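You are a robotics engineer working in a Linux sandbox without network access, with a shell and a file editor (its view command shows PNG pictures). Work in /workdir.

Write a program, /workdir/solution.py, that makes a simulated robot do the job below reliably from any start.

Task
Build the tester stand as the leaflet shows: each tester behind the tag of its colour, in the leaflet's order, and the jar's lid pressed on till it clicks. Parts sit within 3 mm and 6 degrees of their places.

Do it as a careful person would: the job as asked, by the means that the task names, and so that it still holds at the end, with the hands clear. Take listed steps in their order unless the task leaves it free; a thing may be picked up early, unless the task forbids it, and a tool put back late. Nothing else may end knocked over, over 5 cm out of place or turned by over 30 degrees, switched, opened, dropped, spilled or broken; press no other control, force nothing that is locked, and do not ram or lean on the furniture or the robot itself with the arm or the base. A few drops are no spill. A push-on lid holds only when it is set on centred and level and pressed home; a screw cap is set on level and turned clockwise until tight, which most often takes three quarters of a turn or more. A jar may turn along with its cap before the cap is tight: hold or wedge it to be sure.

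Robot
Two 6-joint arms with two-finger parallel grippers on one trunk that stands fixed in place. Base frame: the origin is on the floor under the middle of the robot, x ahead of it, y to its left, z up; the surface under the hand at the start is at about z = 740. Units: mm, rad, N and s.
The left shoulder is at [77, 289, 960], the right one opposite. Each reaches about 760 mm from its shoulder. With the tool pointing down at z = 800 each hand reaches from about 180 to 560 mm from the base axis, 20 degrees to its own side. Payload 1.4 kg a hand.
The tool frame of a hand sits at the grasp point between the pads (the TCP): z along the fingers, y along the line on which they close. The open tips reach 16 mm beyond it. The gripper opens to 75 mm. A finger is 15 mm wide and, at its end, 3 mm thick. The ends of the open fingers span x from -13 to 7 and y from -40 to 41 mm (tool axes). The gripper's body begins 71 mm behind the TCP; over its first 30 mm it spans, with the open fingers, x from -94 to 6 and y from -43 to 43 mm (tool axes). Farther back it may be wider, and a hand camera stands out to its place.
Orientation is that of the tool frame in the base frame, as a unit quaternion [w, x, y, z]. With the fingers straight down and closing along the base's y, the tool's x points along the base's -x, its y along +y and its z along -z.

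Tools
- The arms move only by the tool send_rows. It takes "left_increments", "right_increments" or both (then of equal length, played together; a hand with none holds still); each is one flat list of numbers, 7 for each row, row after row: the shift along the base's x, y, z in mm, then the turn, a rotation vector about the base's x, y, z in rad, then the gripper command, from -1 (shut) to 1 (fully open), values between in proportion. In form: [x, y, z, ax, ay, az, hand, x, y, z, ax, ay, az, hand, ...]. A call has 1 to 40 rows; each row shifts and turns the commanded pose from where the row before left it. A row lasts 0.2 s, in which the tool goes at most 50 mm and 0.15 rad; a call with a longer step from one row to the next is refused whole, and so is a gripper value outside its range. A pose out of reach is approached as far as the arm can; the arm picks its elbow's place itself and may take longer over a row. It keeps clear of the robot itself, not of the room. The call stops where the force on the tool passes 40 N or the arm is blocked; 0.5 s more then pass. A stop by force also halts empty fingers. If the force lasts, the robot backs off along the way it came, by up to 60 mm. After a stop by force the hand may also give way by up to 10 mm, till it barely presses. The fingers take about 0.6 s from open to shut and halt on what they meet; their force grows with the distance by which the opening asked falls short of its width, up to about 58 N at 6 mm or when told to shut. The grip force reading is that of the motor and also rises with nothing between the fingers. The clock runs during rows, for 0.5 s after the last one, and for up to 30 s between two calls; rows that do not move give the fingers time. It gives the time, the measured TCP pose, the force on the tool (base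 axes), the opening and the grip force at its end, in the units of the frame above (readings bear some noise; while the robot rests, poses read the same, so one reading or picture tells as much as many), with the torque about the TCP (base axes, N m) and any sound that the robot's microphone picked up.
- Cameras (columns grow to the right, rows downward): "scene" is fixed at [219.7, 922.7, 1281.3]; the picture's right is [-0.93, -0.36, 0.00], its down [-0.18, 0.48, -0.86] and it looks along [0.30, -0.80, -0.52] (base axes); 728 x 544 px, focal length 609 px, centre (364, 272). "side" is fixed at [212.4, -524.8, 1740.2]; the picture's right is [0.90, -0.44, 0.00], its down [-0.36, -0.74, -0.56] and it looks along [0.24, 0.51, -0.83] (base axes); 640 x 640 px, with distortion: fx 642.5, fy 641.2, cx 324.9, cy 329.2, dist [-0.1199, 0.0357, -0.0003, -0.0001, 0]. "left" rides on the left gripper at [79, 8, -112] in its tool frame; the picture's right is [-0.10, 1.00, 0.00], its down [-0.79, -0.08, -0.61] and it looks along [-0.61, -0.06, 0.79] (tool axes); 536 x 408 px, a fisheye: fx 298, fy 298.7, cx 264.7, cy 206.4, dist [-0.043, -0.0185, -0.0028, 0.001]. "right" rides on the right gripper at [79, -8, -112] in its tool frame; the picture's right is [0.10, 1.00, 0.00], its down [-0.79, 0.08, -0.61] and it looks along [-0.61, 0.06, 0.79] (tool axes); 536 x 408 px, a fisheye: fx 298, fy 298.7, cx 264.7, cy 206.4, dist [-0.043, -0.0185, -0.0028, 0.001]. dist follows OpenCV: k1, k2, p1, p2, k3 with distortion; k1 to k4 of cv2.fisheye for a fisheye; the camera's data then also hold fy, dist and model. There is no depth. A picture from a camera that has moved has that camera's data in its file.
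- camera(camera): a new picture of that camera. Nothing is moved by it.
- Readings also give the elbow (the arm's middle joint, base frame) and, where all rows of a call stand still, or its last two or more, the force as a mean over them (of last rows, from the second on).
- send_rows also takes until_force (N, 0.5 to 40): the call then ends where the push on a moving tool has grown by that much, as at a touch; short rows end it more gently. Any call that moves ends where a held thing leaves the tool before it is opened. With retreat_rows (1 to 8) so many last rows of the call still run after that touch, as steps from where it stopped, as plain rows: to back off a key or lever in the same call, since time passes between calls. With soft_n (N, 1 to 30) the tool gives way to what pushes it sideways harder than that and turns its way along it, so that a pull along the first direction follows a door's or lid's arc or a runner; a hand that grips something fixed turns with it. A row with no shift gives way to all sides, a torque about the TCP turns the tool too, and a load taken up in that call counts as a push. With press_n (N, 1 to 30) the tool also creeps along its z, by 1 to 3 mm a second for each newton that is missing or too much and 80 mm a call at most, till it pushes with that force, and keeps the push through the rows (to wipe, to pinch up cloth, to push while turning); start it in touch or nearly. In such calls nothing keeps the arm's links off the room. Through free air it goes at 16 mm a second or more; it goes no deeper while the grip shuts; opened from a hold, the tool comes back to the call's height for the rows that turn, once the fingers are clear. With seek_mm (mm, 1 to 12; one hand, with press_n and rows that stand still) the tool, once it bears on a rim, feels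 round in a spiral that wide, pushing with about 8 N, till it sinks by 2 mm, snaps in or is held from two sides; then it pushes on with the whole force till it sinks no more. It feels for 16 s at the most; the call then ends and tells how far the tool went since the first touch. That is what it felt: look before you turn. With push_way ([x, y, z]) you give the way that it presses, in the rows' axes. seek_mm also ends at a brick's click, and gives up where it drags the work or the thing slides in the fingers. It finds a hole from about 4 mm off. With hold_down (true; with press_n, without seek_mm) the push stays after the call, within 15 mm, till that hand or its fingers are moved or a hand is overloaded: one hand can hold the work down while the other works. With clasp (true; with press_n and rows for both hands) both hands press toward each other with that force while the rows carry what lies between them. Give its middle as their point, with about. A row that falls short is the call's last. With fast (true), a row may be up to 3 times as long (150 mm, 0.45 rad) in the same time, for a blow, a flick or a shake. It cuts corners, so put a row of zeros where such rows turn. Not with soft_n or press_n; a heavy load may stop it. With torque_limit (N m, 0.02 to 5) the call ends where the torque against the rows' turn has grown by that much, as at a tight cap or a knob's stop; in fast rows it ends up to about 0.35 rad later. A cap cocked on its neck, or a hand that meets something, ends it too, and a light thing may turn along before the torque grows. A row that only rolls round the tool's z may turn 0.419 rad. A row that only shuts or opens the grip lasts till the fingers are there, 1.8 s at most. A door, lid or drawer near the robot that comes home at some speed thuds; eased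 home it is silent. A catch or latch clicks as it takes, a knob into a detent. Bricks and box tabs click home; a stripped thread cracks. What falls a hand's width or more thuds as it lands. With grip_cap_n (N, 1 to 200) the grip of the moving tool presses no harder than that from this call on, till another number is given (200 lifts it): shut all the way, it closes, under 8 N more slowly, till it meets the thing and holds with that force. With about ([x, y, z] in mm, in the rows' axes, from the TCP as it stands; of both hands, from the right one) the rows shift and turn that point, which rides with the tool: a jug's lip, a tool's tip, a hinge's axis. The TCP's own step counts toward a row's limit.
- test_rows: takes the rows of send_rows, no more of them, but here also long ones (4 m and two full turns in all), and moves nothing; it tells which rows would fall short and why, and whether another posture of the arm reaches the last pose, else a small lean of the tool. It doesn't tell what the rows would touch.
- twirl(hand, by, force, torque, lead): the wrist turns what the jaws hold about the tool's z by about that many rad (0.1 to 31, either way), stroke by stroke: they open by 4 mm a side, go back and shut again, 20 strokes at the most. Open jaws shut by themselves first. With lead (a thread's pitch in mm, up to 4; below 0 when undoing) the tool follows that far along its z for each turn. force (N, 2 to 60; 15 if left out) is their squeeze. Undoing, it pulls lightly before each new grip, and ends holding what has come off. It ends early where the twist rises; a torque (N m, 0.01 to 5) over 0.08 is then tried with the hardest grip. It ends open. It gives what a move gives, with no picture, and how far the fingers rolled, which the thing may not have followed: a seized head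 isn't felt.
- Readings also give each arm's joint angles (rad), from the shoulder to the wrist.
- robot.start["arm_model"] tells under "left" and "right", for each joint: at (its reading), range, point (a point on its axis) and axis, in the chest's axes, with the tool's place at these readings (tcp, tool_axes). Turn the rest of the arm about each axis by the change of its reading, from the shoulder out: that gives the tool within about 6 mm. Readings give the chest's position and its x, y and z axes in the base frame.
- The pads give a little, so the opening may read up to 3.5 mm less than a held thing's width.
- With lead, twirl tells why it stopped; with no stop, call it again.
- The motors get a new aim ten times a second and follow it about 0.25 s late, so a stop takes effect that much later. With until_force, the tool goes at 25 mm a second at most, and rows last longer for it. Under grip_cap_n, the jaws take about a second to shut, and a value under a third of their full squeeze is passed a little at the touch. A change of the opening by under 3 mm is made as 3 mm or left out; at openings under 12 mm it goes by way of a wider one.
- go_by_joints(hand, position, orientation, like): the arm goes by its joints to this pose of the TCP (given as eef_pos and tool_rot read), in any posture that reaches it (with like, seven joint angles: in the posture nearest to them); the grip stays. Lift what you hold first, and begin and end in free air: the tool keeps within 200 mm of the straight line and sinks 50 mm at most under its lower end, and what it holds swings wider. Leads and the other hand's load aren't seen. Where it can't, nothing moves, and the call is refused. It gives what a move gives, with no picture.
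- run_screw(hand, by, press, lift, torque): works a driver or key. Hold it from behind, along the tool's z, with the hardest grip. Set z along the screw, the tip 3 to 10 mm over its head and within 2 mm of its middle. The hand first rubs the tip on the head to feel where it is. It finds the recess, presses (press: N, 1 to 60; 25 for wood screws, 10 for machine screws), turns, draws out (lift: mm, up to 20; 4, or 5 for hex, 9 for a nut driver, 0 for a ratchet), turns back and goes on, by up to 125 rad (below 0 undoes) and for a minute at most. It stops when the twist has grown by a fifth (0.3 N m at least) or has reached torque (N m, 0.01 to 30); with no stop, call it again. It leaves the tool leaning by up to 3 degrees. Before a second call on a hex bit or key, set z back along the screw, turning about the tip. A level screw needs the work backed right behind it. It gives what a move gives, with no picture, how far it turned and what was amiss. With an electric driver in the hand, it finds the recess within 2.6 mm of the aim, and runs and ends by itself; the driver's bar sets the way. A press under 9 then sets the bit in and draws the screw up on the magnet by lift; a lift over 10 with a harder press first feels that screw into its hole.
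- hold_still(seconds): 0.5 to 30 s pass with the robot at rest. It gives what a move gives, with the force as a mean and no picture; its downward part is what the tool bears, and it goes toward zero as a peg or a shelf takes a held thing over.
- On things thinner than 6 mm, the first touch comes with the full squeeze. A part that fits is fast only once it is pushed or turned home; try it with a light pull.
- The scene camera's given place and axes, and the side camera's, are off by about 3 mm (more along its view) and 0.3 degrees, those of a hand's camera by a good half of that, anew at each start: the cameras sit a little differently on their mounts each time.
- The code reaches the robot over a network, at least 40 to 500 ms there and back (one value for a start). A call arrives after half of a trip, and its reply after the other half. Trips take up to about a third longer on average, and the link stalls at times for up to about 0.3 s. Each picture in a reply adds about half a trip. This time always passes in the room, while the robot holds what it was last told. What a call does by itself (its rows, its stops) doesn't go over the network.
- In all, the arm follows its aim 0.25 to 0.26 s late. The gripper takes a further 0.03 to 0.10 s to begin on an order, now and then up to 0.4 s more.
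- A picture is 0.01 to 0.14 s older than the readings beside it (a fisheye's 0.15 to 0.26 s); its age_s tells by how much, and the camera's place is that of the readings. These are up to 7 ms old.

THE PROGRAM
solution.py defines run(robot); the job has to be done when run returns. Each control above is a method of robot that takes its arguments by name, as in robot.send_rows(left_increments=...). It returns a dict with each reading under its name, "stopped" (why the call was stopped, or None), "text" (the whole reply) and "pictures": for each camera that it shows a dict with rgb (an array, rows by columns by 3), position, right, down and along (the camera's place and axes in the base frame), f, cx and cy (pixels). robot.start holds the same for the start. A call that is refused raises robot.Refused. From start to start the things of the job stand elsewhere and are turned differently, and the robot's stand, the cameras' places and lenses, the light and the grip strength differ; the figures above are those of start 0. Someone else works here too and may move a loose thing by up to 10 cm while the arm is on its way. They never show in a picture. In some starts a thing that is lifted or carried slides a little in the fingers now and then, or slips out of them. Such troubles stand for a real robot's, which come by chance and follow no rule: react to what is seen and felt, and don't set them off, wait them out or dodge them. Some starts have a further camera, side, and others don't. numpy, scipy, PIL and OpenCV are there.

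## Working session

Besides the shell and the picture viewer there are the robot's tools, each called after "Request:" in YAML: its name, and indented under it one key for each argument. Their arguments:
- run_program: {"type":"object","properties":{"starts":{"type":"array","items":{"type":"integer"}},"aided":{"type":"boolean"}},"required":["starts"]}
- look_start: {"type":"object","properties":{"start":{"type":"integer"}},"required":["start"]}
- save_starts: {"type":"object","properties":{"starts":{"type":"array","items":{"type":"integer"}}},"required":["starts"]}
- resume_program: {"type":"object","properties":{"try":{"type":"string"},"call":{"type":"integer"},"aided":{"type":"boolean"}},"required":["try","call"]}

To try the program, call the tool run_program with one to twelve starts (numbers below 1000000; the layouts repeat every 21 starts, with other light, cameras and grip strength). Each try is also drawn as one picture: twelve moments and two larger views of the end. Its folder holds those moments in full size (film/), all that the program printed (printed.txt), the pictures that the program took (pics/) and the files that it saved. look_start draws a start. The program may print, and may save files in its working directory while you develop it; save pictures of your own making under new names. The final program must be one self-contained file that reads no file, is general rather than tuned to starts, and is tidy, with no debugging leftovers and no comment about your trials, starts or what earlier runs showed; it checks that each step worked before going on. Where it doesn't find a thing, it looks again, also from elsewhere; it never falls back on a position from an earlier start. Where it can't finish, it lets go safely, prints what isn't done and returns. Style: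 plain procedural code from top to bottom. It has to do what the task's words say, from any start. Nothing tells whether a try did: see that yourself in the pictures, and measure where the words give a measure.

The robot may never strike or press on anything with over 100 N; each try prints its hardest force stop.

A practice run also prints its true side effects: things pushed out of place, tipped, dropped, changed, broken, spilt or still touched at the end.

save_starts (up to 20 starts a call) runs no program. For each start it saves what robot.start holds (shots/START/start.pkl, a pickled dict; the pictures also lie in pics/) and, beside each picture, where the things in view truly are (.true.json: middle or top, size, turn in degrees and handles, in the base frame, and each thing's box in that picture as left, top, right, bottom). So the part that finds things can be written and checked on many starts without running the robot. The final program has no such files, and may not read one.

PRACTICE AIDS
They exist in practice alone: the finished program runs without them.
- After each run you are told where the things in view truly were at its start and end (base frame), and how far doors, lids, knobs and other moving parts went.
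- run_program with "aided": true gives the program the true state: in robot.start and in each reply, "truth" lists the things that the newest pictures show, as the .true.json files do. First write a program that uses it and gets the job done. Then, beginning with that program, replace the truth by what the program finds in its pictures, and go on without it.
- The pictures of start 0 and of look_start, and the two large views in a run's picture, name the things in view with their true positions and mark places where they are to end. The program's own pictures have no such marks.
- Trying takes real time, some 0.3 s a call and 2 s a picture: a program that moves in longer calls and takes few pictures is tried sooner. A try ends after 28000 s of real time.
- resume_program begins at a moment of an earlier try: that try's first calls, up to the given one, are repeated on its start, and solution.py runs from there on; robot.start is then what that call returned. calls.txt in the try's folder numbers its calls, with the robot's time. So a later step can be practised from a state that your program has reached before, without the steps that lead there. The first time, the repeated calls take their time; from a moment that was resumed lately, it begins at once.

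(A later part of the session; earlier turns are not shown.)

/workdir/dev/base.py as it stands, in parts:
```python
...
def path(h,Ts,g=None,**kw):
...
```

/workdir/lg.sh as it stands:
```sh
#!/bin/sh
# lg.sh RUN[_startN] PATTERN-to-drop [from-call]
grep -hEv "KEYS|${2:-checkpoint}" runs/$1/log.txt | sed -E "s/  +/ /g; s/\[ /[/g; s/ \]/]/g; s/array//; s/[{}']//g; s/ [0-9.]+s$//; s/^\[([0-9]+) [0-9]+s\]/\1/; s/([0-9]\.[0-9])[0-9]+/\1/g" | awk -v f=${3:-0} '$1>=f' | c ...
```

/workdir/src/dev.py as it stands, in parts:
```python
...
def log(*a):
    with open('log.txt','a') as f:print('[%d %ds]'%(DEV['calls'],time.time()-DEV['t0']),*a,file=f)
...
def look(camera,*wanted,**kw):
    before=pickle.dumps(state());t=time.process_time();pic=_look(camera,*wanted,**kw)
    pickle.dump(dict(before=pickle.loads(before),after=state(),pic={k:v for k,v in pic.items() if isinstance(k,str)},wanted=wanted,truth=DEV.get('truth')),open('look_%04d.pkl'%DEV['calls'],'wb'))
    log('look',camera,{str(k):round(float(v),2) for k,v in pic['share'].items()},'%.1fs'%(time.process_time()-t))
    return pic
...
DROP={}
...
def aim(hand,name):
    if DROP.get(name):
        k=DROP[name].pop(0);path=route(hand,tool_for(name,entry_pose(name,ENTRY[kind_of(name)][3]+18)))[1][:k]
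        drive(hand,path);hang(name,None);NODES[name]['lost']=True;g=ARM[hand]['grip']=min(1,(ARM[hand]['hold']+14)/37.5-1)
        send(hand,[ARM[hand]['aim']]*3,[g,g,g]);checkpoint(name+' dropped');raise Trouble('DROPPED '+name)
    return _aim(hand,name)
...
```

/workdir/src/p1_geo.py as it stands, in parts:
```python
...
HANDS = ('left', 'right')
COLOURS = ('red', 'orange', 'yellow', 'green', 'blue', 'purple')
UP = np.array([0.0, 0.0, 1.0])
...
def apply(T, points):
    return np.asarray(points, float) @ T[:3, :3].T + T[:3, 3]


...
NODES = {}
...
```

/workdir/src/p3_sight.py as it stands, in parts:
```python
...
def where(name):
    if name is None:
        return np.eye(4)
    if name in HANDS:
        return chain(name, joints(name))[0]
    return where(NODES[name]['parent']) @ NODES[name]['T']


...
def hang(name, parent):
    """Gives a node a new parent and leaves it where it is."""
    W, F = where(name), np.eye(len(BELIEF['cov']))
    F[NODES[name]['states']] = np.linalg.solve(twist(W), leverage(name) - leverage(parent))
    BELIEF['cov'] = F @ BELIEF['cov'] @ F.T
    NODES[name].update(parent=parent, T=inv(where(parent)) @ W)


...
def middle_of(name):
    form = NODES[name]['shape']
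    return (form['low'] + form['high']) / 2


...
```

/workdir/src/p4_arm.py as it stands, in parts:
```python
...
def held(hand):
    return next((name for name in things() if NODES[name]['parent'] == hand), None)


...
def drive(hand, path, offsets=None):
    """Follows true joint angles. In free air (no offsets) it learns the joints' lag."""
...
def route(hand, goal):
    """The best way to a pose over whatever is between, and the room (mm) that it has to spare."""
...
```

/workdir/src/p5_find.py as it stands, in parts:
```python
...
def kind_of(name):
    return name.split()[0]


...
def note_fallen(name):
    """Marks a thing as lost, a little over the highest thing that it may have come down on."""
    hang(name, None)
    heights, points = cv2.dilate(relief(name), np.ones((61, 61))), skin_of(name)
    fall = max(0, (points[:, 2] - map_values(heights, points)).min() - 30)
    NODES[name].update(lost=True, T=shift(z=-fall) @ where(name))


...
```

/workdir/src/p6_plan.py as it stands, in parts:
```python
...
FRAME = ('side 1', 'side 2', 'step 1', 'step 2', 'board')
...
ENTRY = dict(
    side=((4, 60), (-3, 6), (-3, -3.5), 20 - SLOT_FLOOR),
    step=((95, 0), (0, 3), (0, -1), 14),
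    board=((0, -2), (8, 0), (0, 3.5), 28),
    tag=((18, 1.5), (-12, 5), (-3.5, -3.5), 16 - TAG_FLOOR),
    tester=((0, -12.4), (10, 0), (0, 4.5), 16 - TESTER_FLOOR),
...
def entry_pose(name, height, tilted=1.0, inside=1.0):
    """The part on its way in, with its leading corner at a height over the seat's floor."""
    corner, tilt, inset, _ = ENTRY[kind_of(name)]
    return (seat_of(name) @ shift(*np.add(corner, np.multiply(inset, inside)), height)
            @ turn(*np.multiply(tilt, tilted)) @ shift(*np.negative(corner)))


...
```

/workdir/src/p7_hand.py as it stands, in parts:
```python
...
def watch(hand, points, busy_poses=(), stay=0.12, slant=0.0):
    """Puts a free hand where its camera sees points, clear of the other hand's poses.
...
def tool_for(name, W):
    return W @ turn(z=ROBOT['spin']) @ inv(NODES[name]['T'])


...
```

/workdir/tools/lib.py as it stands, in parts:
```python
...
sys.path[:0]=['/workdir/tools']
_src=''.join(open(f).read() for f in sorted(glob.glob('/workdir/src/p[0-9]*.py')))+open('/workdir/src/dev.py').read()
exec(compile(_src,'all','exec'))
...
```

```bash
cd /workdir && cat b.sh && python - <<'E'
s=open('/workdir/src/dev.py').read()
s=s.replace("k=DROP[name].pop(0);path=route(hand,tool_for(name,entry_pose(name,ENTRY[kind_of(name)][3]+18)))[1][:k]","k=DROP[name].pop(0);path=route(hand,tool_for(name,entry_pose(name,ENTRY[kind_of(name)][3]+18)))[1];path=path[:k if k>=1 else 1+int(k*len(path))]")
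s=s.replace("drive(hand,path);hang(name,None);NODES[name]['lost']=True;","drive(hand,path);log('DROP AT',name,apply(where(name),middle_of(name)).round());note_fallen(name);")
open('/workdir/src/dev.py','w').write(s)
E
cat > dev/xd.py <<'E'
_build2=build
def build(hand,name):
    try:_build2(hand,name)
    except Trouble as e:
        log('GAVE UP',name,e);print('GAVE UP',name,e)
        if name in FRAME or name=='jar' or held('left') or held('right'):raise
        NODES[name]['seen']=False
def inspect():[(watch(h,apply(where('plinth'),list(itertools.product((-84,0,84),(-40,45),(40,100)))),stay=0),look(h)) for h in HANDS]
_run2=run
def run(robot):
    g=np.random.default_rng(int(abs(sum(robot.start['left_eef_pos']))*1000)+int(robot.start['pictures']['left']['rgb'].sum()))
    names=['tag '+g.choice(COLOURS),'tester '+g.choice(COLOURS),*g.choice(['cup','jar','lid'],2,replace=False)]
    if g.random()<0.35:names.append(g.choice(FRAME))
    DROP.update({str(n):[g.uniform(0.15,0.95)] for n in names});log('PLAN',DROP)
    _run2(robot)
E
./b.sh dev/xd.py
```

```text
#!/bin/sh
cat src/p[0-9]*.py src/dev.py "$@" > solution.py && python -c "import ast;ast.parse(open('solution.py').read())"
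```

Request:
run_program:
  starts: [40,41,42,43,44,45,46,47,48,49]

```text
start 40: the program ran to its end; ended at 1692 s after 947 calls; force stops 1, the hardest at 40 N; side effects: none; picture: runs/059_start40/film.png
truly, at the start (base frame, mm): pink stone plinth middle [526.0, 166.0, 750.0], turned -176.0 degrees; stepped side middle [586.0, 496.0, 825.0], turned 3.0 degrees; stepped side middle [629.0, 497.0, 825.0], turned 3.0 degrees; wooden step middle [406.0, 433.0, 754.0], turned -87.0 degrees; wooden step middle [482.0, 436.0, 754.0], turned -87.0 degrees; name board middle [544.0, 439.0, 778.0], turned -87.0 degrees; red scent tag middle [470.0, -115.0, 763.0], turned -87.0 degrees; red tester middle [588.0, -179.0, 784.0], turned -87.0 degrees; orange scent tag middle [478.0, -255.0, 763.0], turned -87.0 degrees; orange tester middle [644.0, -106.0, 784.0], turned -87.0 degrees; yellow scent tag middle [430.0, -117.0, 763.0], turned -87.0 degrees; yellow tester middle [648.0, -176.0, 784.0], turned -87.0 degrees; green scent tag middle [474.0, -185.0, 763.0], turned -87.0 degrees; green tester middle [592.0, -249.0, 784.0], turned -87.0 degrees; blue scent tag middle [438.0, -257.0, 763.0], turned -87.0 degrees; blue tester middle [652.0, -246.0, 784.0], turned -87.0 degrees
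truly, at the end (base frame, mm): pink stone plinth middle [398.0, 127.0, 750.0], turned -41.0 degrees; stepped side middle [488.0, 86.0, 825.0], turned -41.0 degrees; stepped side middle [345.0, 211.0, 825.0], turned -41.0 degrees; wooden step middle [426.0, 160.0, 832.0], turned -41.0 degrees; wooden step middle [393.0, 122.0, 798.0], turned -41.0 degrees; name board middle [449.0, 186.0, 905.0], turned -41.0 degrees; red scent tag middle [420.0, 112.0, 807.0], turned 68.0 degrees; red tester middle [387.0, 204.0, 864.0], turned -43.0 degrees; orange scent tag middle [416.0, 148.0, 846.0], turned -41.0 degrees; orange tester middle [431.0, 166.0, 864.0], turned -52.0 degrees; yellow scent tag middle [459.0, 110.0, 846.0], turned -41.0 degrees; yellow tester middle [475.0, 127.0, 864.0], turned -52.0 degrees; green scent tag middle [339.0, 148.0, 812.0], turned -41.0 degrees; green tester middle [354.0, 166.0, 830.0], turned -169.0 degrees; blue scent tag middle [382.0, 110.0, 812.0], turned -41.0 degrees; blue tester middle [397.0, 127.0, 830.0], turned -42.0 degrees
Trying again, as DROPPED tag red.
Trying again, as the fingers missed the tag red.
Trying again, as the fingers missed the tag red.
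Trying again, as the fingers missed the tag red.
Trying again, as the fingers missed the tag red.
Trying again, as the fingers missed the tag red.
Trying again, as the fingers missed the tag red.
Trying again, as the fingers missed the tag red.
Trying again, as the fingers missed the tag red.
Trying again, as the fingers missed the tag red.
GAVE UP tag red the tag red could not be put in its place
Trying again, as DROPPED tester green.
Trying again, as the tester green is not where it was.
Trying again, as the tester purple does not go in.
Trying again, as DROPPED jar.
Trying again, as DROPPED lid.
The tester stand is built.

start 41: the program ran to its end; ended at 1996 s after 996 calls; force stops 0; side effects: none; picture: runs/059_start41/film.png
truly, at the start (base frame, mm): pink stone plinth middle [494.0, 23.0, 750.0], turned -21.0 degrees; stepped side middle [621.0, 392.0, 825.0], turned -2.0 degrees; stepped side middle [664.0, 391.0, 825.0], turned -2.0 degrees; wooden step middle [312.0, 368.0, 748.0], turned 110.0 degrees; wooden step middle [512.0, 340.0, 754.0], turned -92.0 degrees; name board middle [574.0, 338.0, 778.0], turned -92.0 degrees; red scent tag middle [481.0, -228.0, 763.0], turned -95.0 degrees; red tester middle [588.0, -308.0, 784.0], turned -95.0 degrees; orange scent tag middle [468.0, -367.0, 763.0], turned -95.0 degrees; orange tester middle [654.0, -244.0, 784.0], turned -95.0 degrees; yellow scent tag middle [441.0, -224.0, 763.0], turned -95.0 degrees; yellow tester middle [647.0, -313.0, 784.0], turned -95.0 degrees; green scent tag middle [474.0, -297.0, 763.0], turned -95.0 degrees; green tester middle [581.0, -378.0, 784.0], turned -95.0 degrees; blue scent tag middle [428.0, -363.0, 763.0], turned -95.0 degrees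; blue tester middle [641.0, -383.0, 784.0], turned -95.0 degrees
truly, at the end (base frame, mm): pink stone plinth middle [409.0, 47.0, 750.0], turned -38.0 degrees; stepped side middle [501.0, 10.0, 825.0], turned -38.0 degrees; stepped side middle [352.0, 127.0, 825.0], turned -38.0 degrees; wooden step middle [435.0, 80.0, 832.0], turned -38.0 degrees; wooden step middle [404.0, 41.0, 798.0], turned -38.0 degrees; name board middle [457.0, 108.0, 905.0], turned -38.0 degrees; red scent tag middle [380.0, 103.0, 846.0], turned -38.0 degrees; red tester middle [395.0, 121.0, 864.0], turned -44.0 degrees; orange scent tag middle [425.0, 67.0, 846.0], turned -38.0 degrees; orange tester middle [440.0, 86.0, 864.0], turned -55.0 degrees; yellow scent tag middle [471.0, 31.0, 846.0], turned -38.0 degrees; yellow tester middle [486.0, 50.0, 864.0], turned -44.0 degrees; green scent tag middle [349.0, 64.0, 812.0], turned -38.0 degrees; green tester middle [363.0, 82.0, 830.0], turned -34.0 degrees; blue scent tag middle [394.0, 28.0, 812.0], turned -38.0 degrees; blue tester middle [409.0, 46.0, 830.0], turned -40.0 degrees
Trying again, as the plinth is not where it was.
Trying again, as the plinth is not where it was.
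Trying again, as the plinth is not where it was.
Trying again, as the plinth is not where it was.
Trying again, as the plinth is not where it was.
Trying again, as the plinth is not where it was.
Trying again, as the plinth is not where it was.
Trying again, as the plinth is not where it was.
Trying again, as DROPPED tag purple.
Trying again, as the hold on the tag purple does not get better.
Trying again, as DROPPED tester purple.
Trying again, as DROPPED cup.
Trying again, as DROPPED lid.
The tester stand is built.

start 42: the program ran to its end; ended at 504 s after 235 calls; force stops 0; side effects: none; picture: runs/059_start42/film.png
truly, at the start (base frame, mm): pink stone plinth middle [520.0, 94.0, 750.0], turned 31.0 degrees; stepped side middle [619.0, 451.0, 825.0], turned 4.0 degrees; stepped side middle [662.0, 454.0, 825.0], turned 4.0 degrees; wooden step middle [320.0, 409.0, 748.0], turned -101.0 degrees; wooden step middle [516.0, 389.0, 754.0], turned -86.0 degrees; name board middle [578.0, 393.0, 778.0], turned -86.0 degrees; red scent tag middle [475.0, -191.0, 763.0], turned -95.0 degrees; red tester middle [583.0, -270.0, 784.0], turned -95.0 degrees; orange scent tag middle [463.0, -331.0, 763.0], turned -95.0 degrees; orange tester middle [649.0, -206.0, 784.0], turned -95.0 degrees; yellow scent tag middle [435.0, -188.0, 763.0], turned -95.0 degrees; yellow tester middle [643.0, -275.0, 784.0], turned -95.0 degrees; green scent tag middle [469.0, -261.0, 763.0], turned -95.0 degrees; green tester middle [577.0, -340.0, 784.0], turned -95.0 degrees; blue scent tag middle [424.0, -327.0, 763.0], turned -95.0 degrees; blue tester middle [637.0, -345.0, 784.0], turned -95.0 degrees
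truly, at the end (base frame, mm): pink stone plinth middle [405.0, 73.0, 750.0], turned -39.0 degrees; stepped side middle [507.0, 281.0, 784.0], turned -14.0 degrees; stepped side middle [662.0, 454.0, 825.0], turned 4.0 degrees; wooden step middle [320.0, 409.0, 748.0], turned -101.0 degrees; wooden step middle [516.0, 389.0, 754.0], turned -87.0 degrees; name board middle [579.0, 393.0, 778.0], turned -86.0 degrees; red scent tag middle [475.0, -191.0, 763.0], turned -95.0 degrees; red tester middle [583.0, -270.0, 784.0], turned -95.0 degrees; orange scent tag middle [463.0, -331.0, 763.0], turned -95.0 degrees; orange tester middle [649.0, -206.0, 784.0], turned -95.0 degrees; yellow scent tag middle [435.0, -188.0, 763.0], turned -95.0 degrees; yellow tester middle [643.0, -275.0, 784.0], turned -95.0 degrees; green scent tag middle [469.0, -261.0, 763.0], turned -95.0 degrees; green tester middle [577.0, -340.0, 784.0], turned -95.0 degrees; blue scent tag middle [424.0, -327.0, 763.0], turned -95.0 degrees; blue tester middle [637.0, -345.0, 784.0], turned -95.0 degrees
Trying again, as the plinth is not where it was.
Trying again, as DROPPED side 1.
Trying again, as the fingers missed the side 1.
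Trying again, as the fingers missed the side 1.
Trying again, as the fingers missed the side 1.
Trying again, as the fingers missed the side 1.
Trying again, as the fingers missed the side 1.
Trying again, as the fingers missed the side 1.
Trying again, as the fingers missed the side 1.
Trying again, as the fingers missed the side 1.
Trying again, as the fingers missed the side 1.
GAVE UP side 1 the side 1 could not be put in its place
Stopped, as the side 1 could not be put in its place. Not done: side 1, side 2, step 1, step 2, board, tag red, tag orange, tag yellow, tag green, tag blue, tag purple, tester red, tester orange, tester yellow, tester green, tester blue, tester purple, cup, jar, lid, last check.

start 43: the program ran to its end; ended at 2756 s after 1064 calls; force stops 0; side effects: none; picture: runs/059_start43/film.png
truly, at the start (base frame, mm): pink stone plinth middle [500.0, 124.0, 750.0], turned -5.0 degrees; stepped side middle [622.0, 446.0, 825.0], turned 2.0 degrees; stepped side middle [665.0, 447.0, 825.0], turned 2.0 degrees; wooden step middle [440.0, 386.0, 754.0], turned -88.0 degrees; wooden step middle [516.0, 388.0, 754.0], turned -88.0 degrees; name board middle [578.0, 390.0, 778.0], turned -88.0 degrees; red scent tag middle [473.0, -114.0, 763.0], turned -90.0 degrees; red tester middle [586.0, -185.0, 784.0], turned -90.0 degrees; orange scent tag middle [472.0, -254.0, 763.0], turned -90.0 degrees; orange tester middle [647.0, -115.0, 784.0], turned -90.0 degrees; yellow scent tag middle [433.0, -114.0, 763.0], turned -90.0 degrees; yellow tester middle [646.0, -185.0, 784.0], turned -90.0 degrees; green scent tag middle [472.0, -184.0, 763.0], turned -90.0 degrees; green tester middle [586.0, -255.0, 784.0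], turned -90.0 degrees; blue scent tag middle [432.0, -254.0, 763.0], turned -90.0 degrees; blue tester middle [646.0, -255.0, 784.0], turned -90.0 degrees
truly, at the end (base frame, mm): pink stone plinth middle [392.0, 117.0, 750.0], turned -37.0 degrees; stepped side middle [484.0, 82.0, 825.0], turned -37.0 degrees; stepped side middle [332.0, 197.0, 825.0], turned -37.0 degrees; wooden step middle [386.0, 111.0, 798.0], turned -37.0 degrees; wooden step middle [417.0, 152.0, 832.0], turned -37.0 degrees; name board middle [438.0, 179.0, 905.0], turned -37.0 degrees; red scent tag middle [478.0, 197.0, 741.0], turned -135.0 degrees; red tester middle [375.0, 193.0, 864.0], turned -45.0 degrees; orange scent tag middle [407.0, 139.0, 846.0], turned -37.0 degrees; orange tester middle [422.0, 158.0, 864.0], turned -57.0 degrees; yellow scent tag middle [454.0, 104.0, 846.0], turned -37.0 degrees; yellow tester middle [468.0, 123.0, 864.0], turned -56.0 degrees; green scent tag middle [331.0, 133.0, 812.0], turned -37.0 degrees; green tester middle [345.0, 152.0, 830.0], turned -41.0 degrees; blue scent tag middle [376.0, 98.0, 812.0], turned -37.0 degrees; blue tester middle [391.0, 117.0, 830.0], turned -43.0 degrees
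Trying again, as the fingers missed the step 1.
Trying again, as DROPPED board.
Trying again, as DROPPED tag red.
Trying again, as the fingers missed the tag red.
Trying again, as the fingers missed the tag red.
Trying again, as the fingers missed the tag red.
Trying again, as the fingers missed the tag red.
Trying again, as the fingers missed the tag red.
Trying again, as the fingers missed the tag red.
Trying again, as the fingers missed the tag red.
Trying again, as the fingers missed the tag red.
Trying again, as the fingers missed the tag red.
GAVE UP tag red the tag red could not be put in its place
Trying again, as DROPPED tester green.
Trying again, as the right hand was stopped on its way.
Trying again, as DROPPED cup.
Trying again, as DROPPED lid.
The tester stand is built.

start 44: the program ran to its end; ended at 2896 s after 1113 calls; force stops 0; side effects: none; picture: runs/059_start44/film.png
truly, at the start (base frame, mm): pink stone plinth middle [520.0, 186.0, 750.0], turned 179.0 degrees; stepped side middle [601.0, 568.0, 825.0], turned 7.0 degrees; stepped side middle [643.0, 573.0, 825.0], turned 7.0 degrees; wooden step middle [426.0, 491.0, 754.0], turned -83.0 degrees; wooden step middle [501.0, 500.0, 754.0], turned -83.0 degrees; name board middle [563.0, 508.0, 778.0], turned -83.0 degrees; red scent tag middle [480.0, -58.0, 763.0], turned -92.0 degrees; red tester middle [592.0, -131.0, 784.0], turned -92.0 degrees; orange scent tag middle [476.0, -198.0, 763.0], turned -92.0 degrees; orange tester middle [654.0, -63.0, 784.0], turned -92.0 degrees; yellow scent tag middle [440.0, -56.0, 763.0], turned -92.0 degrees; yellow tester middle [652.0, -133.0, 784.0], turned -92.0 degrees; green scent tag middle [478.0, -128.0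, 763.0], turned -92.0 degrees; green tester middle [590.0, -201.0, 784.0], turned -92.0 degrees; blue scent tag middle [436.0, -196.0, 763.0], turned -92.0 degrees; blue tester middle [650.0, -202.0, 784.0], turned -92.0 degrees
truly, at the end (base frame, mm): pink stone plinth middle [397.0, 170.0, 750.0], turned -57.0 degrees; stepped side middle [472.0, 105.0, 825.0], turned -57.0 degrees; stepped side middle [369.0, 265.0, 825.0], turned -57.0 degrees; wooden step middle [433.0, 193.0, 832.0], turned -57.0 degrees; wooden step middle [391.0, 166.0, 798.0], turned -57.0 degrees; name board middle [462.0, 213.0, 905.0], turned -57.0 degrees; red scent tag middle [388.0, 233.0, 846.0], turned -57.0 degrees; red tester middle [408.0, 246.0, 864.0], turned -62.0 degrees; orange scent tag middle [419.0, 184.0, 846.0], turned -57.0 degrees; orange tester middle [439.0, 197.0, 864.0], turned -72.0 degrees; yellow scent tag middle [451.0, 136.0, 846.0], turned -57.0 degrees; yellow tester middle [471.0, 149.0, 864.0], turned -60.0 degrees; green scent tag middle [346.0, 206.0, 812.0], turned -57.0 degrees; green tester middle [366.0, 219.0, 830.0], turned -42.0 degrees; blue scent tag middle [378.0, 158.0, 812.0], turned -57.0 degrees; blue tester middle [398.0, 171.0, 830.0], turned -47.0 degrees
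Trying again, as DROPPED tag red.
Trying again, as the fingers missed the tag red.
Trying again, as the fingers missed the tag red.
Trying again, as the tag red does not sit in its place.
Trying again, as DROPPED tester purple.
Trying again, as the tester purple is not where it was.
GAVE UP tester purple the tester purple cannot be found
Trying again, as DROPPED cup.
Trying again, as the cup lies the other way round.
Trying again, as DROPPED jar.
The tester stand is built.

start 45: the program ran to its end; ended at 2568 s after 977 calls; force stops 0; side effects: none; picture: runs/059_start45/film.png
truly, at the start (base frame, mm): pink stone plinth middle [522.0, 127.0, 750.0], turned 37.0 degrees; stepped side middle [578.0, 501.0, 825.0], turned -3.0 degrees; stepped side middle [621.0, 498.0, 825.0], turned -3.0 degrees; wooden step middle [392.0, 457.0, 754.0], turned -93.0 degrees; wooden step middle [468.0, 452.0, 754.0], turned -93.0 degrees; name board middle [530.0, 449.0, 778.0], turned -93.0 degrees; red scent tag middle [471.0, -109.0, 763.0], turned -89.0 degrees; red tester middle [587.0, -177.0, 784.0], turned -89.0 degrees; orange scent tag middle [474.0, -249.0, 763.0], turned -89.0 degrees; orange tester middle [645.0, -106.0, 784.0], turned -89.0 degrees; yellow scent tag middle [431.0, -110.0, 763.0], turned -89.0 degrees; yellow tester middle [647.0, -176.0, 784.0], turned -89.0 degrees; green scent tag middle [473.0, -179.0, 763.0], turned -89.0 degrees; green tester middle [588.0, -247.0, 784.0], turned -89.0 degrees; blue scent tag middle [434.0, -250.0, 763.0], turned -89.0 degrees; blue tester middle [648.0, -246.0, 784.0], turned -89.0 degrees
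truly, at the end (base frame, mm): pink stone plinth middle [411.0, 147.0, 750.0], turned -42.0 degrees; stepped side middle [500.0, 105.0, 825.0], turned -42.0 degrees; stepped side middle [358.0, 231.0, 825.0], turned -42.0 degrees; wooden step middle [406.0, 141.0, 798.0], turned -42.0 degrees; wooden step middle [439.0, 178.0, 832.0], turned -42.0 degrees; name board middle [462.0, 206.0, 905.0], turned -42.0 degrees; red scent tag middle [385.0, 205.0, 846.0], turned -42.0 degrees; red tester middle [401.0, 222.0, 864.0], turned -45.0 degrees; orange scent tag middle [428.0, 166.0, 846.0], turned -42.0 degrees; orange tester middle [445.0, 184.0, 864.0], turned -53.0 degrees; yellow scent tag middle [472.0, 127.0, 846.0], turned -42.0 degrees; yellow tester middle [499.0, 146.0, 868.0], turned -46.0 degrees; green scent tag middle [352.0, 167.0, 812.0], turned -42.0 degrees; green tester middle [367.0, 185.0, 830.0], turned -36.0 degrees; blue scent tag middle [395.0, 129.0, 812.0], turned -42.0 degrees; blue tester middle [411.0, 146.0, 830.0], turned -42.0 degrees
Trying again, as DROPPED tag green.
Trying again, as DROPPED tester yellow.
GAVE UP tester yellow the tester yellow cannot be found
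Trying again, as DROPPED jar.
Trying again, as DROPPED lid.
Trying again, as the lid lies out of reach.
Trying again, as the lid lies out of reach.
Trying again, as the fingers missed the lid.
Trying again, as the fingers missed the lid.
Trying again, as the fingers missed the lid.
Trying again, as the fingers missed the lid.
Trying again, as the fingers missed the lid.
Trying again, as the fingers missed the lid.
Trying again, as the lid lies out of reach.
GAVE UP lid the lid could not be put in its place
The tester stand is built.

start 46: the program ran to its end; ended at 2315 s after 1077 calls; force stops 0; side effects: ts cup is still touched; picture: runs/059_start46/film.png
truly, at the start (base frame, mm): pink stone plinth middle [544.0, 119.0, 750.0], turned 62.0 degrees; stepped side middle [614.0, 479.0, 825.0], turned 2.0 degrees; stepped side middle [657.0, 480.0, 825.0], turned 2.0 degrees; wooden step middle [292.0, 381.0, 748.0], turned 85.0 degrees; wooden step middle [509.0, 421.0, 754.0], turned -88.0 degrees; name board middle [571.0, 423.0, 778.0], turned -88.0 degrees; red scent tag middle [485.0, -169.0, 763.0], turned -88.0 degrees; red tester middle [601.0, -236.0, 784.0], turned -88.0 degrees; orange scent tag middle [490.0, -309.0, 763.0], turned -88.0 degrees; orange tester middle [659.0, -164.0, 784.0], turned -88.0 degrees; yellow scent tag middle [445.0, -171.0, 763.0], turned -88.0 degrees; yellow tester middle [661.0, -234.0, 784.0], turned -88.0 degrees; green scent tag middle [487.0, -239.0, 763.0], turned -88.0 degrees; green tester middle [604.0, -306.0, 784.0], turned -88.0 degrees; blue scent tag middle [450.0, -311.0, 763.0], turned -88.0 degrees; blue tester middle [664.0, -304.0, 784.0], turned -88.0 degrees
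truly, at the end (base frame, mm): pink stone plinth middle [408.0, 83.0, 750.0], turned -41.0 degrees; stepped side middle [497.0, 42.0, 825.0], turned -41.0 degrees; stepped side middle [354.0, 167.0, 825.0], turned -41.0 degrees; wooden step middle [436.0, 116.0, 832.0], turned -41.0 degrees; wooden step middle [403.0, 78.0, 798.0], turned -41.0 degrees; name board middle [458.0, 143.0, 905.0], turned -41.0 degrees; red scent tag middle [381.0, 142.0, 846.0], turned -41.0 degrees; red tester middle [397.0, 159.0, 864.0], turned -41.0 degrees; orange scent tag middle [425.0, 104.0, 846.0], turned -41.0 degrees; orange tester middle [441.0, 122.0, 864.0], turned -52.0 degrees; yellow scent tag middle [469.0, 66.0, 846.0], turned 139.0 degrees; yellow tester middle [485.0, 84.0, 864.0], turned -55.0 degrees; green scent tag middle [348.0, 103.0, 812.0], turned -41.0 degrees; green tester middle [364.0, 121.0, 830.0], turned -33.0 degrees; blue scent tag middle [392.0, 66.0, 812.0], turned -41.0 degrees; blue tester middle [407.0, 83.0, 830.0], turned -61.0 degrees
Trying again, as the step 2 slipped out of the fingers.
Trying again, as DROPPED tag yellow.
Trying again, as the fingers missed the tag yellow.
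Trying again, as the fingers missed the tag yellow.
Trying again, as the fingers missed the tag yellow.
Trying again, as the fingers missed the tag yellow.
Trying again, as DROPPED tester blue.
Trying again, as the fingers missed the tester blue.
Trying again, as the tester blue is not where it was.
Trying again, as the fingers missed the tester blue.
Trying again, as the tester blue is not where it was.
Trying again, as the tester blue is not where it was.
Trying again, as DROPPED cup.
GAVE UP cup the cup cannot be found
Trying again, as DROPPED lid.
The tester stand is built.

start 47: the program ran to its end; ended at 1907 s after 834 calls; force stops 0; side effects: ts cup on the floor; picture: runs/059_start47/film.png
truly, at the start (base frame, mm): pink stone plinth middle [499.0, 75.0, 750.0], turned -137.0 degrees; stepped side middle [596.0, 457.0, 825.0], turned 5.0 degrees; stepped side middle [638.0, 460.0, 825.0], turned 5.0 degrees; wooden step middle [418.0, 387.0, 754.0], turned -85.0 degrees; wooden step middle [493.0, 393.0, 754.0], turned -85.0 degrees; name board middle [555.0, 398.0, 778.0], turned -85.0 degrees; red scent tag middle [465.0, -155.0, 763.0], turned -90.0 degrees; red tester middle [579.0, -225.0, 784.0], turned -90.0 degrees; orange scent tag middle [465.0, -295.0, 763.0], turned -90.0 degrees; orange tester middle [639.0, -155.0, 784.0], turned -90.0 degrees; yellow scent tag middle [425.0, -155.0, 763.0], turned -90.0 degrees; yellow tester middle [639.0, -225.0, 784.0], turned -90.0 degrees; green scent tag middle [465.0, -225.0, 763.0], turned -90.0 degrees; green tester middle [579.0, -295.0, 784.0], turned -90.0 degrees; blue scent tag middle [425.0, -295.0, 763.0], turned -90.0 degrees; blue tester middle [639.0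, -295.0, 784.0], turned -90.0 degrees
truly, at the end (base frame, mm): pink stone plinth middle [390.0, 80.0, 750.0], turned -40.0 degrees; stepped side middle [481.0, 40.0, 825.0], turned -40.0 degrees; stepped side middle [335.0, 162.0, 825.0], turned -40.0 degrees; wooden step middle [418.0, 113.0, 832.0], turned -40.0 degrees; wooden step middle [385.0, 74.0, 798.0], turned -40.0 degrees; name board middle [440.0, 140.0, 905.0], turned -40.0 degrees; red scent tag middle [363.0, 138.0, 846.0], turned -40.0 degrees; red tester middle [378.0, 155.0, 864.0], turned -45.0 degrees; orange scent tag middle [408.0, 101.0, 846.0], turned -40.0 degrees; orange tester middle [423.0, 119.0, 864.0], turned -52.0 degrees; yellow scent tag middle [452.0, 63.0, 846.0], turned -40.0 degrees; yellow tester middle [468.0, 81.0, 864.0], turned -35.0 degrees; green scent tag middle [330.0, 99.0, 812.0], turned -40.0 degrees; green tester middle [346.0, 116.0, 830.0], turned -35.0 degrees; blue scent tag middle [375.0, 61.0, 812.0], turned -40.0 degrees; blue tester middle [390.0, 79.0, 830.0], turned -43.0 degrees
Trying again, as the fingers missed the plinth.
Trying again, as DROPPED tag yellow.
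Trying again, as DROPPED tester yellow.
Trying again, as DROPPED cup.
GAVE UP cup the cup cannot be found
Trying again, as DROPPED jar.
The tester stand is built.

start 48: the program ran to its end; ended at 2770 s after 1223 calls; force stops 1, the hardest at 40 N; side effects: none; picture: runs/059_start48/film.png
truly, at the start (base frame, mm): pink stone plinth middle [506.0, 126.0, 750.0], turned 36.0 degrees; stepped side middle [616.0, 504.0, 825.0], turned 2.0 degrees; stepped side middle [659.0, 506.0, 825.0], turned 2.0 degrees; wooden step middle [315.0, 421.0, 748.0], turned -99.0 degrees; wooden step middle [511.0, 444.0, 754.0], turned -88.0 degrees; name board middle [573.0, 447.0, 778.0], turned -88.0 degrees; red scent tag middle [503.0, -164.0, 763.0], turned -91.0 degrees; red tester middle [616.0, -235.0, 784.0], turned -91.0 degrees; orange scent tag middle [501.0, -304.0, 763.0], turned -91.0 degrees; orange tester middle [677.0, -166.0, 784.0], turned -91.0 degrees; yellow scent tag middle [463.0, -163.0, 763.0], turned -91.0 degrees; yellow tester middle [676.0, -236.0, 784.0], turned -91.0 degrees; green scent tag middle [502.0, -234.0, 763.0], turned -91.0 degrees; green tester middle [615.0, -305.0, 784.0], turned -91.0 degrees; blue scent tag middle [461.0, -303.0, 763.0], turned -91.0 degrees; blue tester middle [675.0, -306.0, 784.0], turned -91.0 degrees
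truly, at the end (base frame, mm): pink stone plinth middle [400.0, 116.0, 750.0], turned -42.0 degrees; stepped side middle [489.0, 73.0, 825.0], turned -42.0 degrees; stepped side middle [348.0, 200.0, 825.0], turned -42.0 degrees; wooden step middle [395.0, 111.0, 798.0], turned -42.0 degrees; wooden step middle [429.0, 148.0, 832.0], turned -42.0 degrees; name board middle [452.0, 174.0, 905.0], turned -42.0 degrees; red scent tag middle [375.0, 175.0, 846.0], turned -42.0 degrees; red tester middle [390.0, 192.0, 864.0], turned -53.0 degrees; orange scent tag middle [418.0, 136.0, 846.0], turned -42.0 degrees; orange tester middle [433.0, 154.0, 864.0], turned -52.0 degrees; yellow scent tag middle [461.0, 97.0, 846.0], turned -42.0 degrees; yellow tester middle [476.0, 114.0, 864.0], turned -171.0 degrees; green scent tag middle [427.0, 107.0, 807.0], turned -123.0 degrees; green tester middle [356.0, 155.0, 830.0], turned -33.0 degrees; blue scent tag middle [384.0, 100.0, 812.0], turned -42.0 degrees; blue tester middle [400.0, 117.0, 830.0], turned -39.0 degrees
Trying again, as DROPPED tag green.
GAVE UP tag green the tag green cannot be found
Trying again, as DROPPED tester yellow.
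Trying again, as DROPPED cup.
Trying again, as DROPPED lid.
Trying again, as the lid does not go in.
Trying again, as the fingers missed the lid.
Trying again, as the fingers missed the lid.
Trying again, as the fingers missed the lid.
Trying again, as the fingers missed the lid.
Trying again, as the lid does not go in.
Trying again, as the lid does not go in.
Trying again, as the lid does not go in.
Trying again, as the lid does not go in.
GAVE UP lid the lid could not be put in its place
Stopped, as the lid could not be put in its place. Not done: lid, last check.

start 49: the program ran to its end; ended at 3226 s after 1566 calls; force stops 0; side effects: none; picture: runs/059_start49/film.png
truly, at the start (base frame, mm): pink stone plinth middle [472.0, 35.0, 750.0], turned 121.0 degrees; stepped side middle [582.0, 401.0, 825.0], turned 4.0 degrees; stepped side middle [625.0, 404.0, 825.0], turned 4.0 degrees; wooden step middle [404.0, 332.0, 754.0], turned -86.0 degrees; wooden step middle [479.0, 338.0, 754.0], turned -86.0 degrees; name board middle [541.0, 342.0, 778.0], turned -86.0 degrees; red scent tag middle [485.0, -230.0, 763.0], turned -93.0 degrees; red tester middle [594.0, -306.0, 784.0], turned -93.0 degrees; orange scent tag middle [476.0, -370.0, 763.0], turned -93.0 degrees; orange tester middle [658.0, -240.0, 784.0], turned -93.0 degrees; yellow scent tag middle [445.0, -227.0, 763.0], turned -93.0 degrees; yellow tester middle [654.0, -310.0, 784.0], turned -93.0 degrees; green scent tag middle [480.0, -300.0, 763.0], turned -93.0 degrees; green tester middle [590.0, -376.0, 784.0], turned -93.0 degrees; blue scent tag middle [436.0, -367.0, 763.0], turned -93.0 degrees; blue tester middle [650.0, -380.0, 784.0], turned -93.0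 degrees
truly, at the end (base frame, mm): pink stone plinth middle [403.0, 10.0, 750.0], turned -40.0 degrees; stepped side middle [494.0, -29.0, 825.0], turned -40.0 degrees; stepped side middle [348.0, 93.0, 825.0], turned -40.0 degrees; wooden step middle [431.0, 43.0, 832.0], turned -40.0 degrees; wooden step middle [399.0, 5.0, 798.0], turned -39.0 degrees; name board middle [453.0, 71.0, 905.0], turned -40.0 degrees; red scent tag middle [376.0, 68.0, 846.0], turned -40.0 degrees; red tester middle [391.0, 86.0, 864.0], turned -43.0 degrees; orange scent tag middle [421.0, 31.0, 846.0], turned -40.0 degrees; orange tester middle [436.0, 49.0, 864.0], turned -45.0 degrees; yellow scent tag middle [465.0, -6.0, 846.0], turned -40.0 degrees; yellow tester middle [480.0, 12.0, 864.0], turned -44.0 degrees; green scent tag middle [344.0, 29.0, 812.0], turned 140.0 degrees; green tester middle [359.0, 47.0, 830.0], turned -36.0 degrees; blue scent tag middle [387.0, -6.0, 815.0], turned -39.0 degrees; blue tester middle [404.0, 11.0, 830.0], turned 72.0 degrees
Trying again, as the fingers missed the plinth.
Trying again, as DROPPED tag green.
Trying again, as DROPPED tester blue.
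Trying again, as the tester blue is not where it was.
Trying again, as the fingers missed the tester blue.
Trying again, as the fingers missed the tester blue.
Trying again, as the tester blue is not where it was.
Trying again, as the tester blue is not where it was.
Trying again, as the tester blue is not where it was.
Trying again, as DROPPED jar.
Trying again, as DROPPED lid.
Trying again, as the lid does not go in.
Trying again, as the lid does not go in.
Trying again, as the lid does not go in.
Trying again, as the lid does not go in.
Trying again, as the lid does not go in.
Trying again, as the lid does not go in.
Trying again, as the lid does not go in.
Trying again, as the lid does not go in.
Trying again, as the lid does not go in.
GAVE UP lid the lid could not be put in its place
Stopped, as the lid could not be put in its place. Not done: lid, last check.
```

```bash
cd /workdir && ./lg.sh 059_start41 "watch|checkpoint" | cut -c1-130 | head -60; cat src/p8_drag.py | sed -n '/^def drag\|^def bring/,$p' | head -120
```

```text
0 PLAN tag purple: [0.6], tester purple: [0.2], lid: [0.5], cup: [0.3]
1 look scene 
1 guess right tray [542. -306. 749.] 0.0 -96.0 0.9 608 608
2 look scene right tray: 0.9
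2 guess left tray [543. 335. 754.] 0.0 -92.0 0.9 1079 1079
3 look scene left tray: 0.9, right tray: 0.9
3 guess plinth [473. 11. 750.] 0.0 -107.0 0.3 380 380
3 guess plinth [460. 37. 750.] 0.0 55.0 0.2 392 392
3 guess plinth [493. 20. 750.] 0.0 -21.0 0.9 374 374
3 guess plinth [493. 20. 750.] 0.0 -21.0 0.9 375 375
3 guess plinth [493. 20. 750.] 0.0 159.0 0.6 379 379
5 look right right tray: 0.8, plinth: 0.9, left tray: 0.8
5 guess jar [583. -267. 778.] 0.0 -0.0 0.4 62 66
5 guess jar [618. -295. 778.] 0.0 0.0 0.4 43 66
5 guess jar [622. -319. 815.] 0.0 0.0 0.3 65 77
5 guess jar [545. -255. 766.] 0.0 0.0 0.9 68 68
6 look right right tray: 0.8, plinth: 0.9, left tray: 0.8
6 guess lid [527. -360. 753.] 0.0 0.0 0.7 45 70
6 guess lid [587. -265. 801.] 0.0 -0.0 0.2 63 68
6 guess lid [580. -335. 802.] 0.0 -0.0 0.2 72 78
6 guess lid [622. -338. 765.] 0.0 0.0 0.3 61 64
6 guess lid [462. -234. 763.] 0.0 -0.0 0.3 58 62
6 guess lid [527. -360. 753.] 0.0 -0.0 0.7 45 70
8 look right right tray: 0.8
8 guess lid [527. -361. 753.] 0.0 -0.0 0.9 65 65
8 guess lid [527. -361. 753.] 0.0 -0.0 0.9 65 65
11 look left left tray: 0.7
11 guess cup [654. 279. 786.] 0.0 -0.0 0.9 106 106
12 look scene left tray: 0.9, right tray: 0.9, plinth: 0.9
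12 guess step 1 [513. 337. 754.] 0.0 88.0 0.8 310 310
12 guess step 1 [513. 337. 754.] 0.0 -92.0 0.9 309 309
12 guess step 1 [514. 335. 753.] 0.0 -92.0 0.9 251 251
12 guess step 1 [515. 335. 752.] 0.0 88.0 0.7 251 251
13 look scene left tray: 0.9, right tray: 0.9, plinth: 0.9
13 guess step 2 [313. 365. 748.] 0.0 110.0 0.8 295 295
13 guess step 2 [312. 365. 748.] 0.0 -70.0 0.4 297 297
13 guess step 2 [533. 468. 775.] 0.0 -2.0 0.4 378 385
13 guess step 2 [587. 315. 775.] 0.0 -95.0 0.1 163 300
13 guess step 2 [563. 473. 775.] 0.0 0.0 0.1 380 380
13 guess step 2 [293. 331. 748.] 0.0 0.0 0.2 400 400
13 guess step 2 [594. 291. 775.] 0.0 85.0 0.2 112 290
13 guess step 2 [598. 391. 776.] 0.0 -91.0 0.4 182 336
13 guess step 2 [313. 364. 747.] 0.0 110.0 0.8 275 275
13 guess step 2 [313. 364. 747.] 0.0 -70.0 0.4 279 279
13 FOUND pl -- | le -- | ri -- | st -- | st -- | cup l [54, 81] | jar r [-51, -46] | lid r [55, -55]
13 STROKE right 0 75 [494.0 19.5 -21.0] [434.1 56.2 -27.8]
16 look right left tray: 0.5, plinth: 0.1
16 guess plinth [494. 20. 750.] 0.0 -21.0 0.0 789 885
16 guess plinth [494. 20. 750.] 0.0 159.0 0.0 633 815
16 TROUBLE the plinth is not where it was
18 look scene left tray: 0.9, step 2: 0.8, right tray: 0.9
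18 guess plinth [494. 20. 750.] 0.0 -21.0 0.0 354 368
18 guess plinth [452. 89. 756.] 0.0 -21.0 0.9 458 464
18 guess plinth [452. 89. 756.] 0.0 -21.0 0.9 457 463
18 guess plinth [451. 87. 756.] 0.0 159.0 0.7 465 470
18 REFOUND plinth True [452. 89. 756.] 0.0 -21.0 None
18 STROKE left 1 100 [452.0 88.9 -20.6] [486.7 5.1 -10.3]
21 look left left tray: 0.4, right tray: 0.8, step 2: 0.7, plinth: 0.4
21 guess plinth [456. 80. 756.] 0.0 -21.0 0.4 503 750
21 guess plinth [451. 85. 756.] 0.0 159.0 0.3 733 829
def drag(hand, grasp, poses, forces):
    grip(hand, 'plinth', grasp, 21, 16)
    squeeze(hand)
    moved = where(hand) @ inv(poses[0] @ grasp)
    path = joint_path(hand, [moved @ W @ grasp for W in poses[:1] * 3 + poses[2::2] + poses[-1:] * 3])
    forces = [0.4 * forces[0], 0.8 * forces[0], forces[0], *forces[1::2], 0.8 * forces[-1], 0.4 * forces[-1], 0 * UP]
    hang('plinth', hand)
    drive(hand, path, [spring(hand, q, force) for q, force in zip(path, forces)])
    set_fingers(hand, 0)
    W = where('plinth')
    put('plinth', None, shift(*W[:2, 3], TABLE) @ turn(z=yaw_of(W)), on_surface(8, 5))
    let_go(hand, 21)
    expect(hand, 'plinth', 50)
    start, goal, end = ((W @ grasp)[:3, 3] for W in (poses[0], poses[-1], where('plinth')))
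    FRICTION['force'] = np.clip(FRICTION['force'] + 0.1 * (goal - end) @ unit(goal - start), 11, 22)
    log('friction', FRICTION['force'])


def stroke():
    """Makes the best stroke that a hand can reach; returns whether there was one."""
    for k, way, length in plan_strokes():
        poses, forces = stroke_poses(HANDLES[k], way, length)
        worst, hand, grasp = choose_pinch(HANDLES[k], poses, forces[-1])
        if worst > 1:
            log('STROKE', hand, k, length, six(poses[0])[[0, 1, 5]], six(poses[-1])[[0, 1, 5]])
            park(other(hand))
            drag(hand, grasp, poses, forces)
            return True
    return False


def bring_plinth():
    for _ in range(20):
        try:
            find_lost('plinth')
            if not stroke():
                break
        except Trouble as why:
            log('TROUBLE', why)
            print(f'Trying again, as {why}.')
    find_lost('plinth')
    if misplacement(plinth_state())[0] > 100:
        raise Trouble('the plinth could not be brought within reach')
```

```bash
cd /workdir && ./lg.sh 059_start41 "watch|checkpoint|guess" 18 | cut -c1-130 | head -50; S=500 python tools/vl.py 059_start41 18:plinth:260 21:plinth:600 $(./lg.sh 059_start41 "watch|checkpoint|guess" 22 | grep "look left" | head -2 | awk '{print $1":plinth:600"}')
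```

```text
18 look scene left tray: 0.9, step 2: 0.8, right tray: 0.9
18 REFOUND plinth True [452. 89. 756.] 0.0 -21.0 None
18 STROKE left 1 100 [452.0 88.9 -20.6] [486.7 5.1 -10.3]
21 look left left tray: 0.4, right tray: 0.8, step 2: 0.7, plinth: 0.4
21 TROUBLE the plinth is not where it was
23 look scene left tray: 0.9, step 2: 0.8, right tray: 0.9
23 REFOUND plinth True [452. 88. 756.] 0.0 -21.0 None
23 STROKE left 1 100 [452.0 88.4 -20.7] [486.6 4.6 -10.3]
25 look left left tray: 0.4, right tray: 0.8, step 2: 0.7, plinth: 0.4
25 TROUBLE the plinth is not where it was
27 look scene left tray: 0.9, step 2: 0.8, right tray: 0.9
27 REFOUND plinth True [452. 88. 756.] 0.0 -21.0 None
27 STROKE left 1 100 [452.0 88.1 -20.7] [486.6 4.2 -10.3]
29 look left left tray: 0.4, right tray: 0.8, step 2: 0.7, plinth: 0.4
29 TROUBLE the plinth is not where it was
31 look scene left tray: 0.9, step 2: 0.8, right tray: 0.9
31 REFOUND plinth True [452. 88. 756.] 0.0 -21.0 None
31 STROKE left 1 100 [452.0 87.8 -20.7] [486.6 4.0 -10.3]
34 look left right tray: 0.8, left tray: 0.3, step 2: 0.7, plinth: 0.4
34 TROUBLE the plinth is not where it was
36 look scene left tray: 0.9, step 2: 0.8, right tray: 0.9
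36 REFOUND plinth True [452. 88. 756.] 0.0 -21.0 None
36 STROKE left 1 100 [452.1 87.6 -20.7] [486.6 3.8 -10.4]
38 look left left tray: 0.3, right tray: 0.8, step 2: 0.7, plinth: 0.4
38 TROUBLE the plinth is not where it was
40 look scene left tray: 0.9, step 2: 0.8, right tray: 0.9
40 REFOUND plinth True [452. 87. 756.] 0.0 -21.0 None
40 STROKE left 1 100 [452.1 87.4 -20.7] [486.6 3.5 -10.4]
42 look left step 2: 0.7, left tray: 0.3, right tray: 0.8, plinth: 0.4
42 TROUBLE the plinth is not where it was
44 look scene left tray: 0.9, step 2: 0.8, right tray: 0.9
44 REFOUND plinth True [452. 87. 755.] 0.0 -21.0 None
44 STROKE left 1 100 [452.1 87.2 -20.7] [486.6 3.4 -10.4]
46 look left left tray: 0.3, right tray: 0.8, step 2: 0.7, plinth: 0.4
46 TROUBLE the plinth is not where it was
48 look scene left tray: 0.9, step 2: 0.8, right tray: 0.9
48 REFOUND plinth True [452. 87. 755.] 0.0 -21.0 None
48 STROKE left 0 75 [452.1 87.0 -20.7] [440.2 42.4 -5.3]
50 look left right tray: 0.8, plinth: 1.0
53 look left right tray: 0.8, plinth: 1.0
56 over plinth -1.1
58 shut [0.7 1.5 -0.7 -0.5 -0.0 -0.1] 15.5
64 look left right tray: 0.8, plinth: 1.0
64 friction 14.9
64 STROKE right 0 75 [443.2 34.4 -6.3] [390.7 68.2 -17.1]
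67 look right left tray: 0.9, plinth: 1.0
70 look right left tray: 0.9, plinth: 1.0
72 over plinth 0.5
74 shut [0.9 0.3 -0.9 0.2 0.1 -0.0] 15.5
80 look right left tray: 0.9, plinth: 0.9
```

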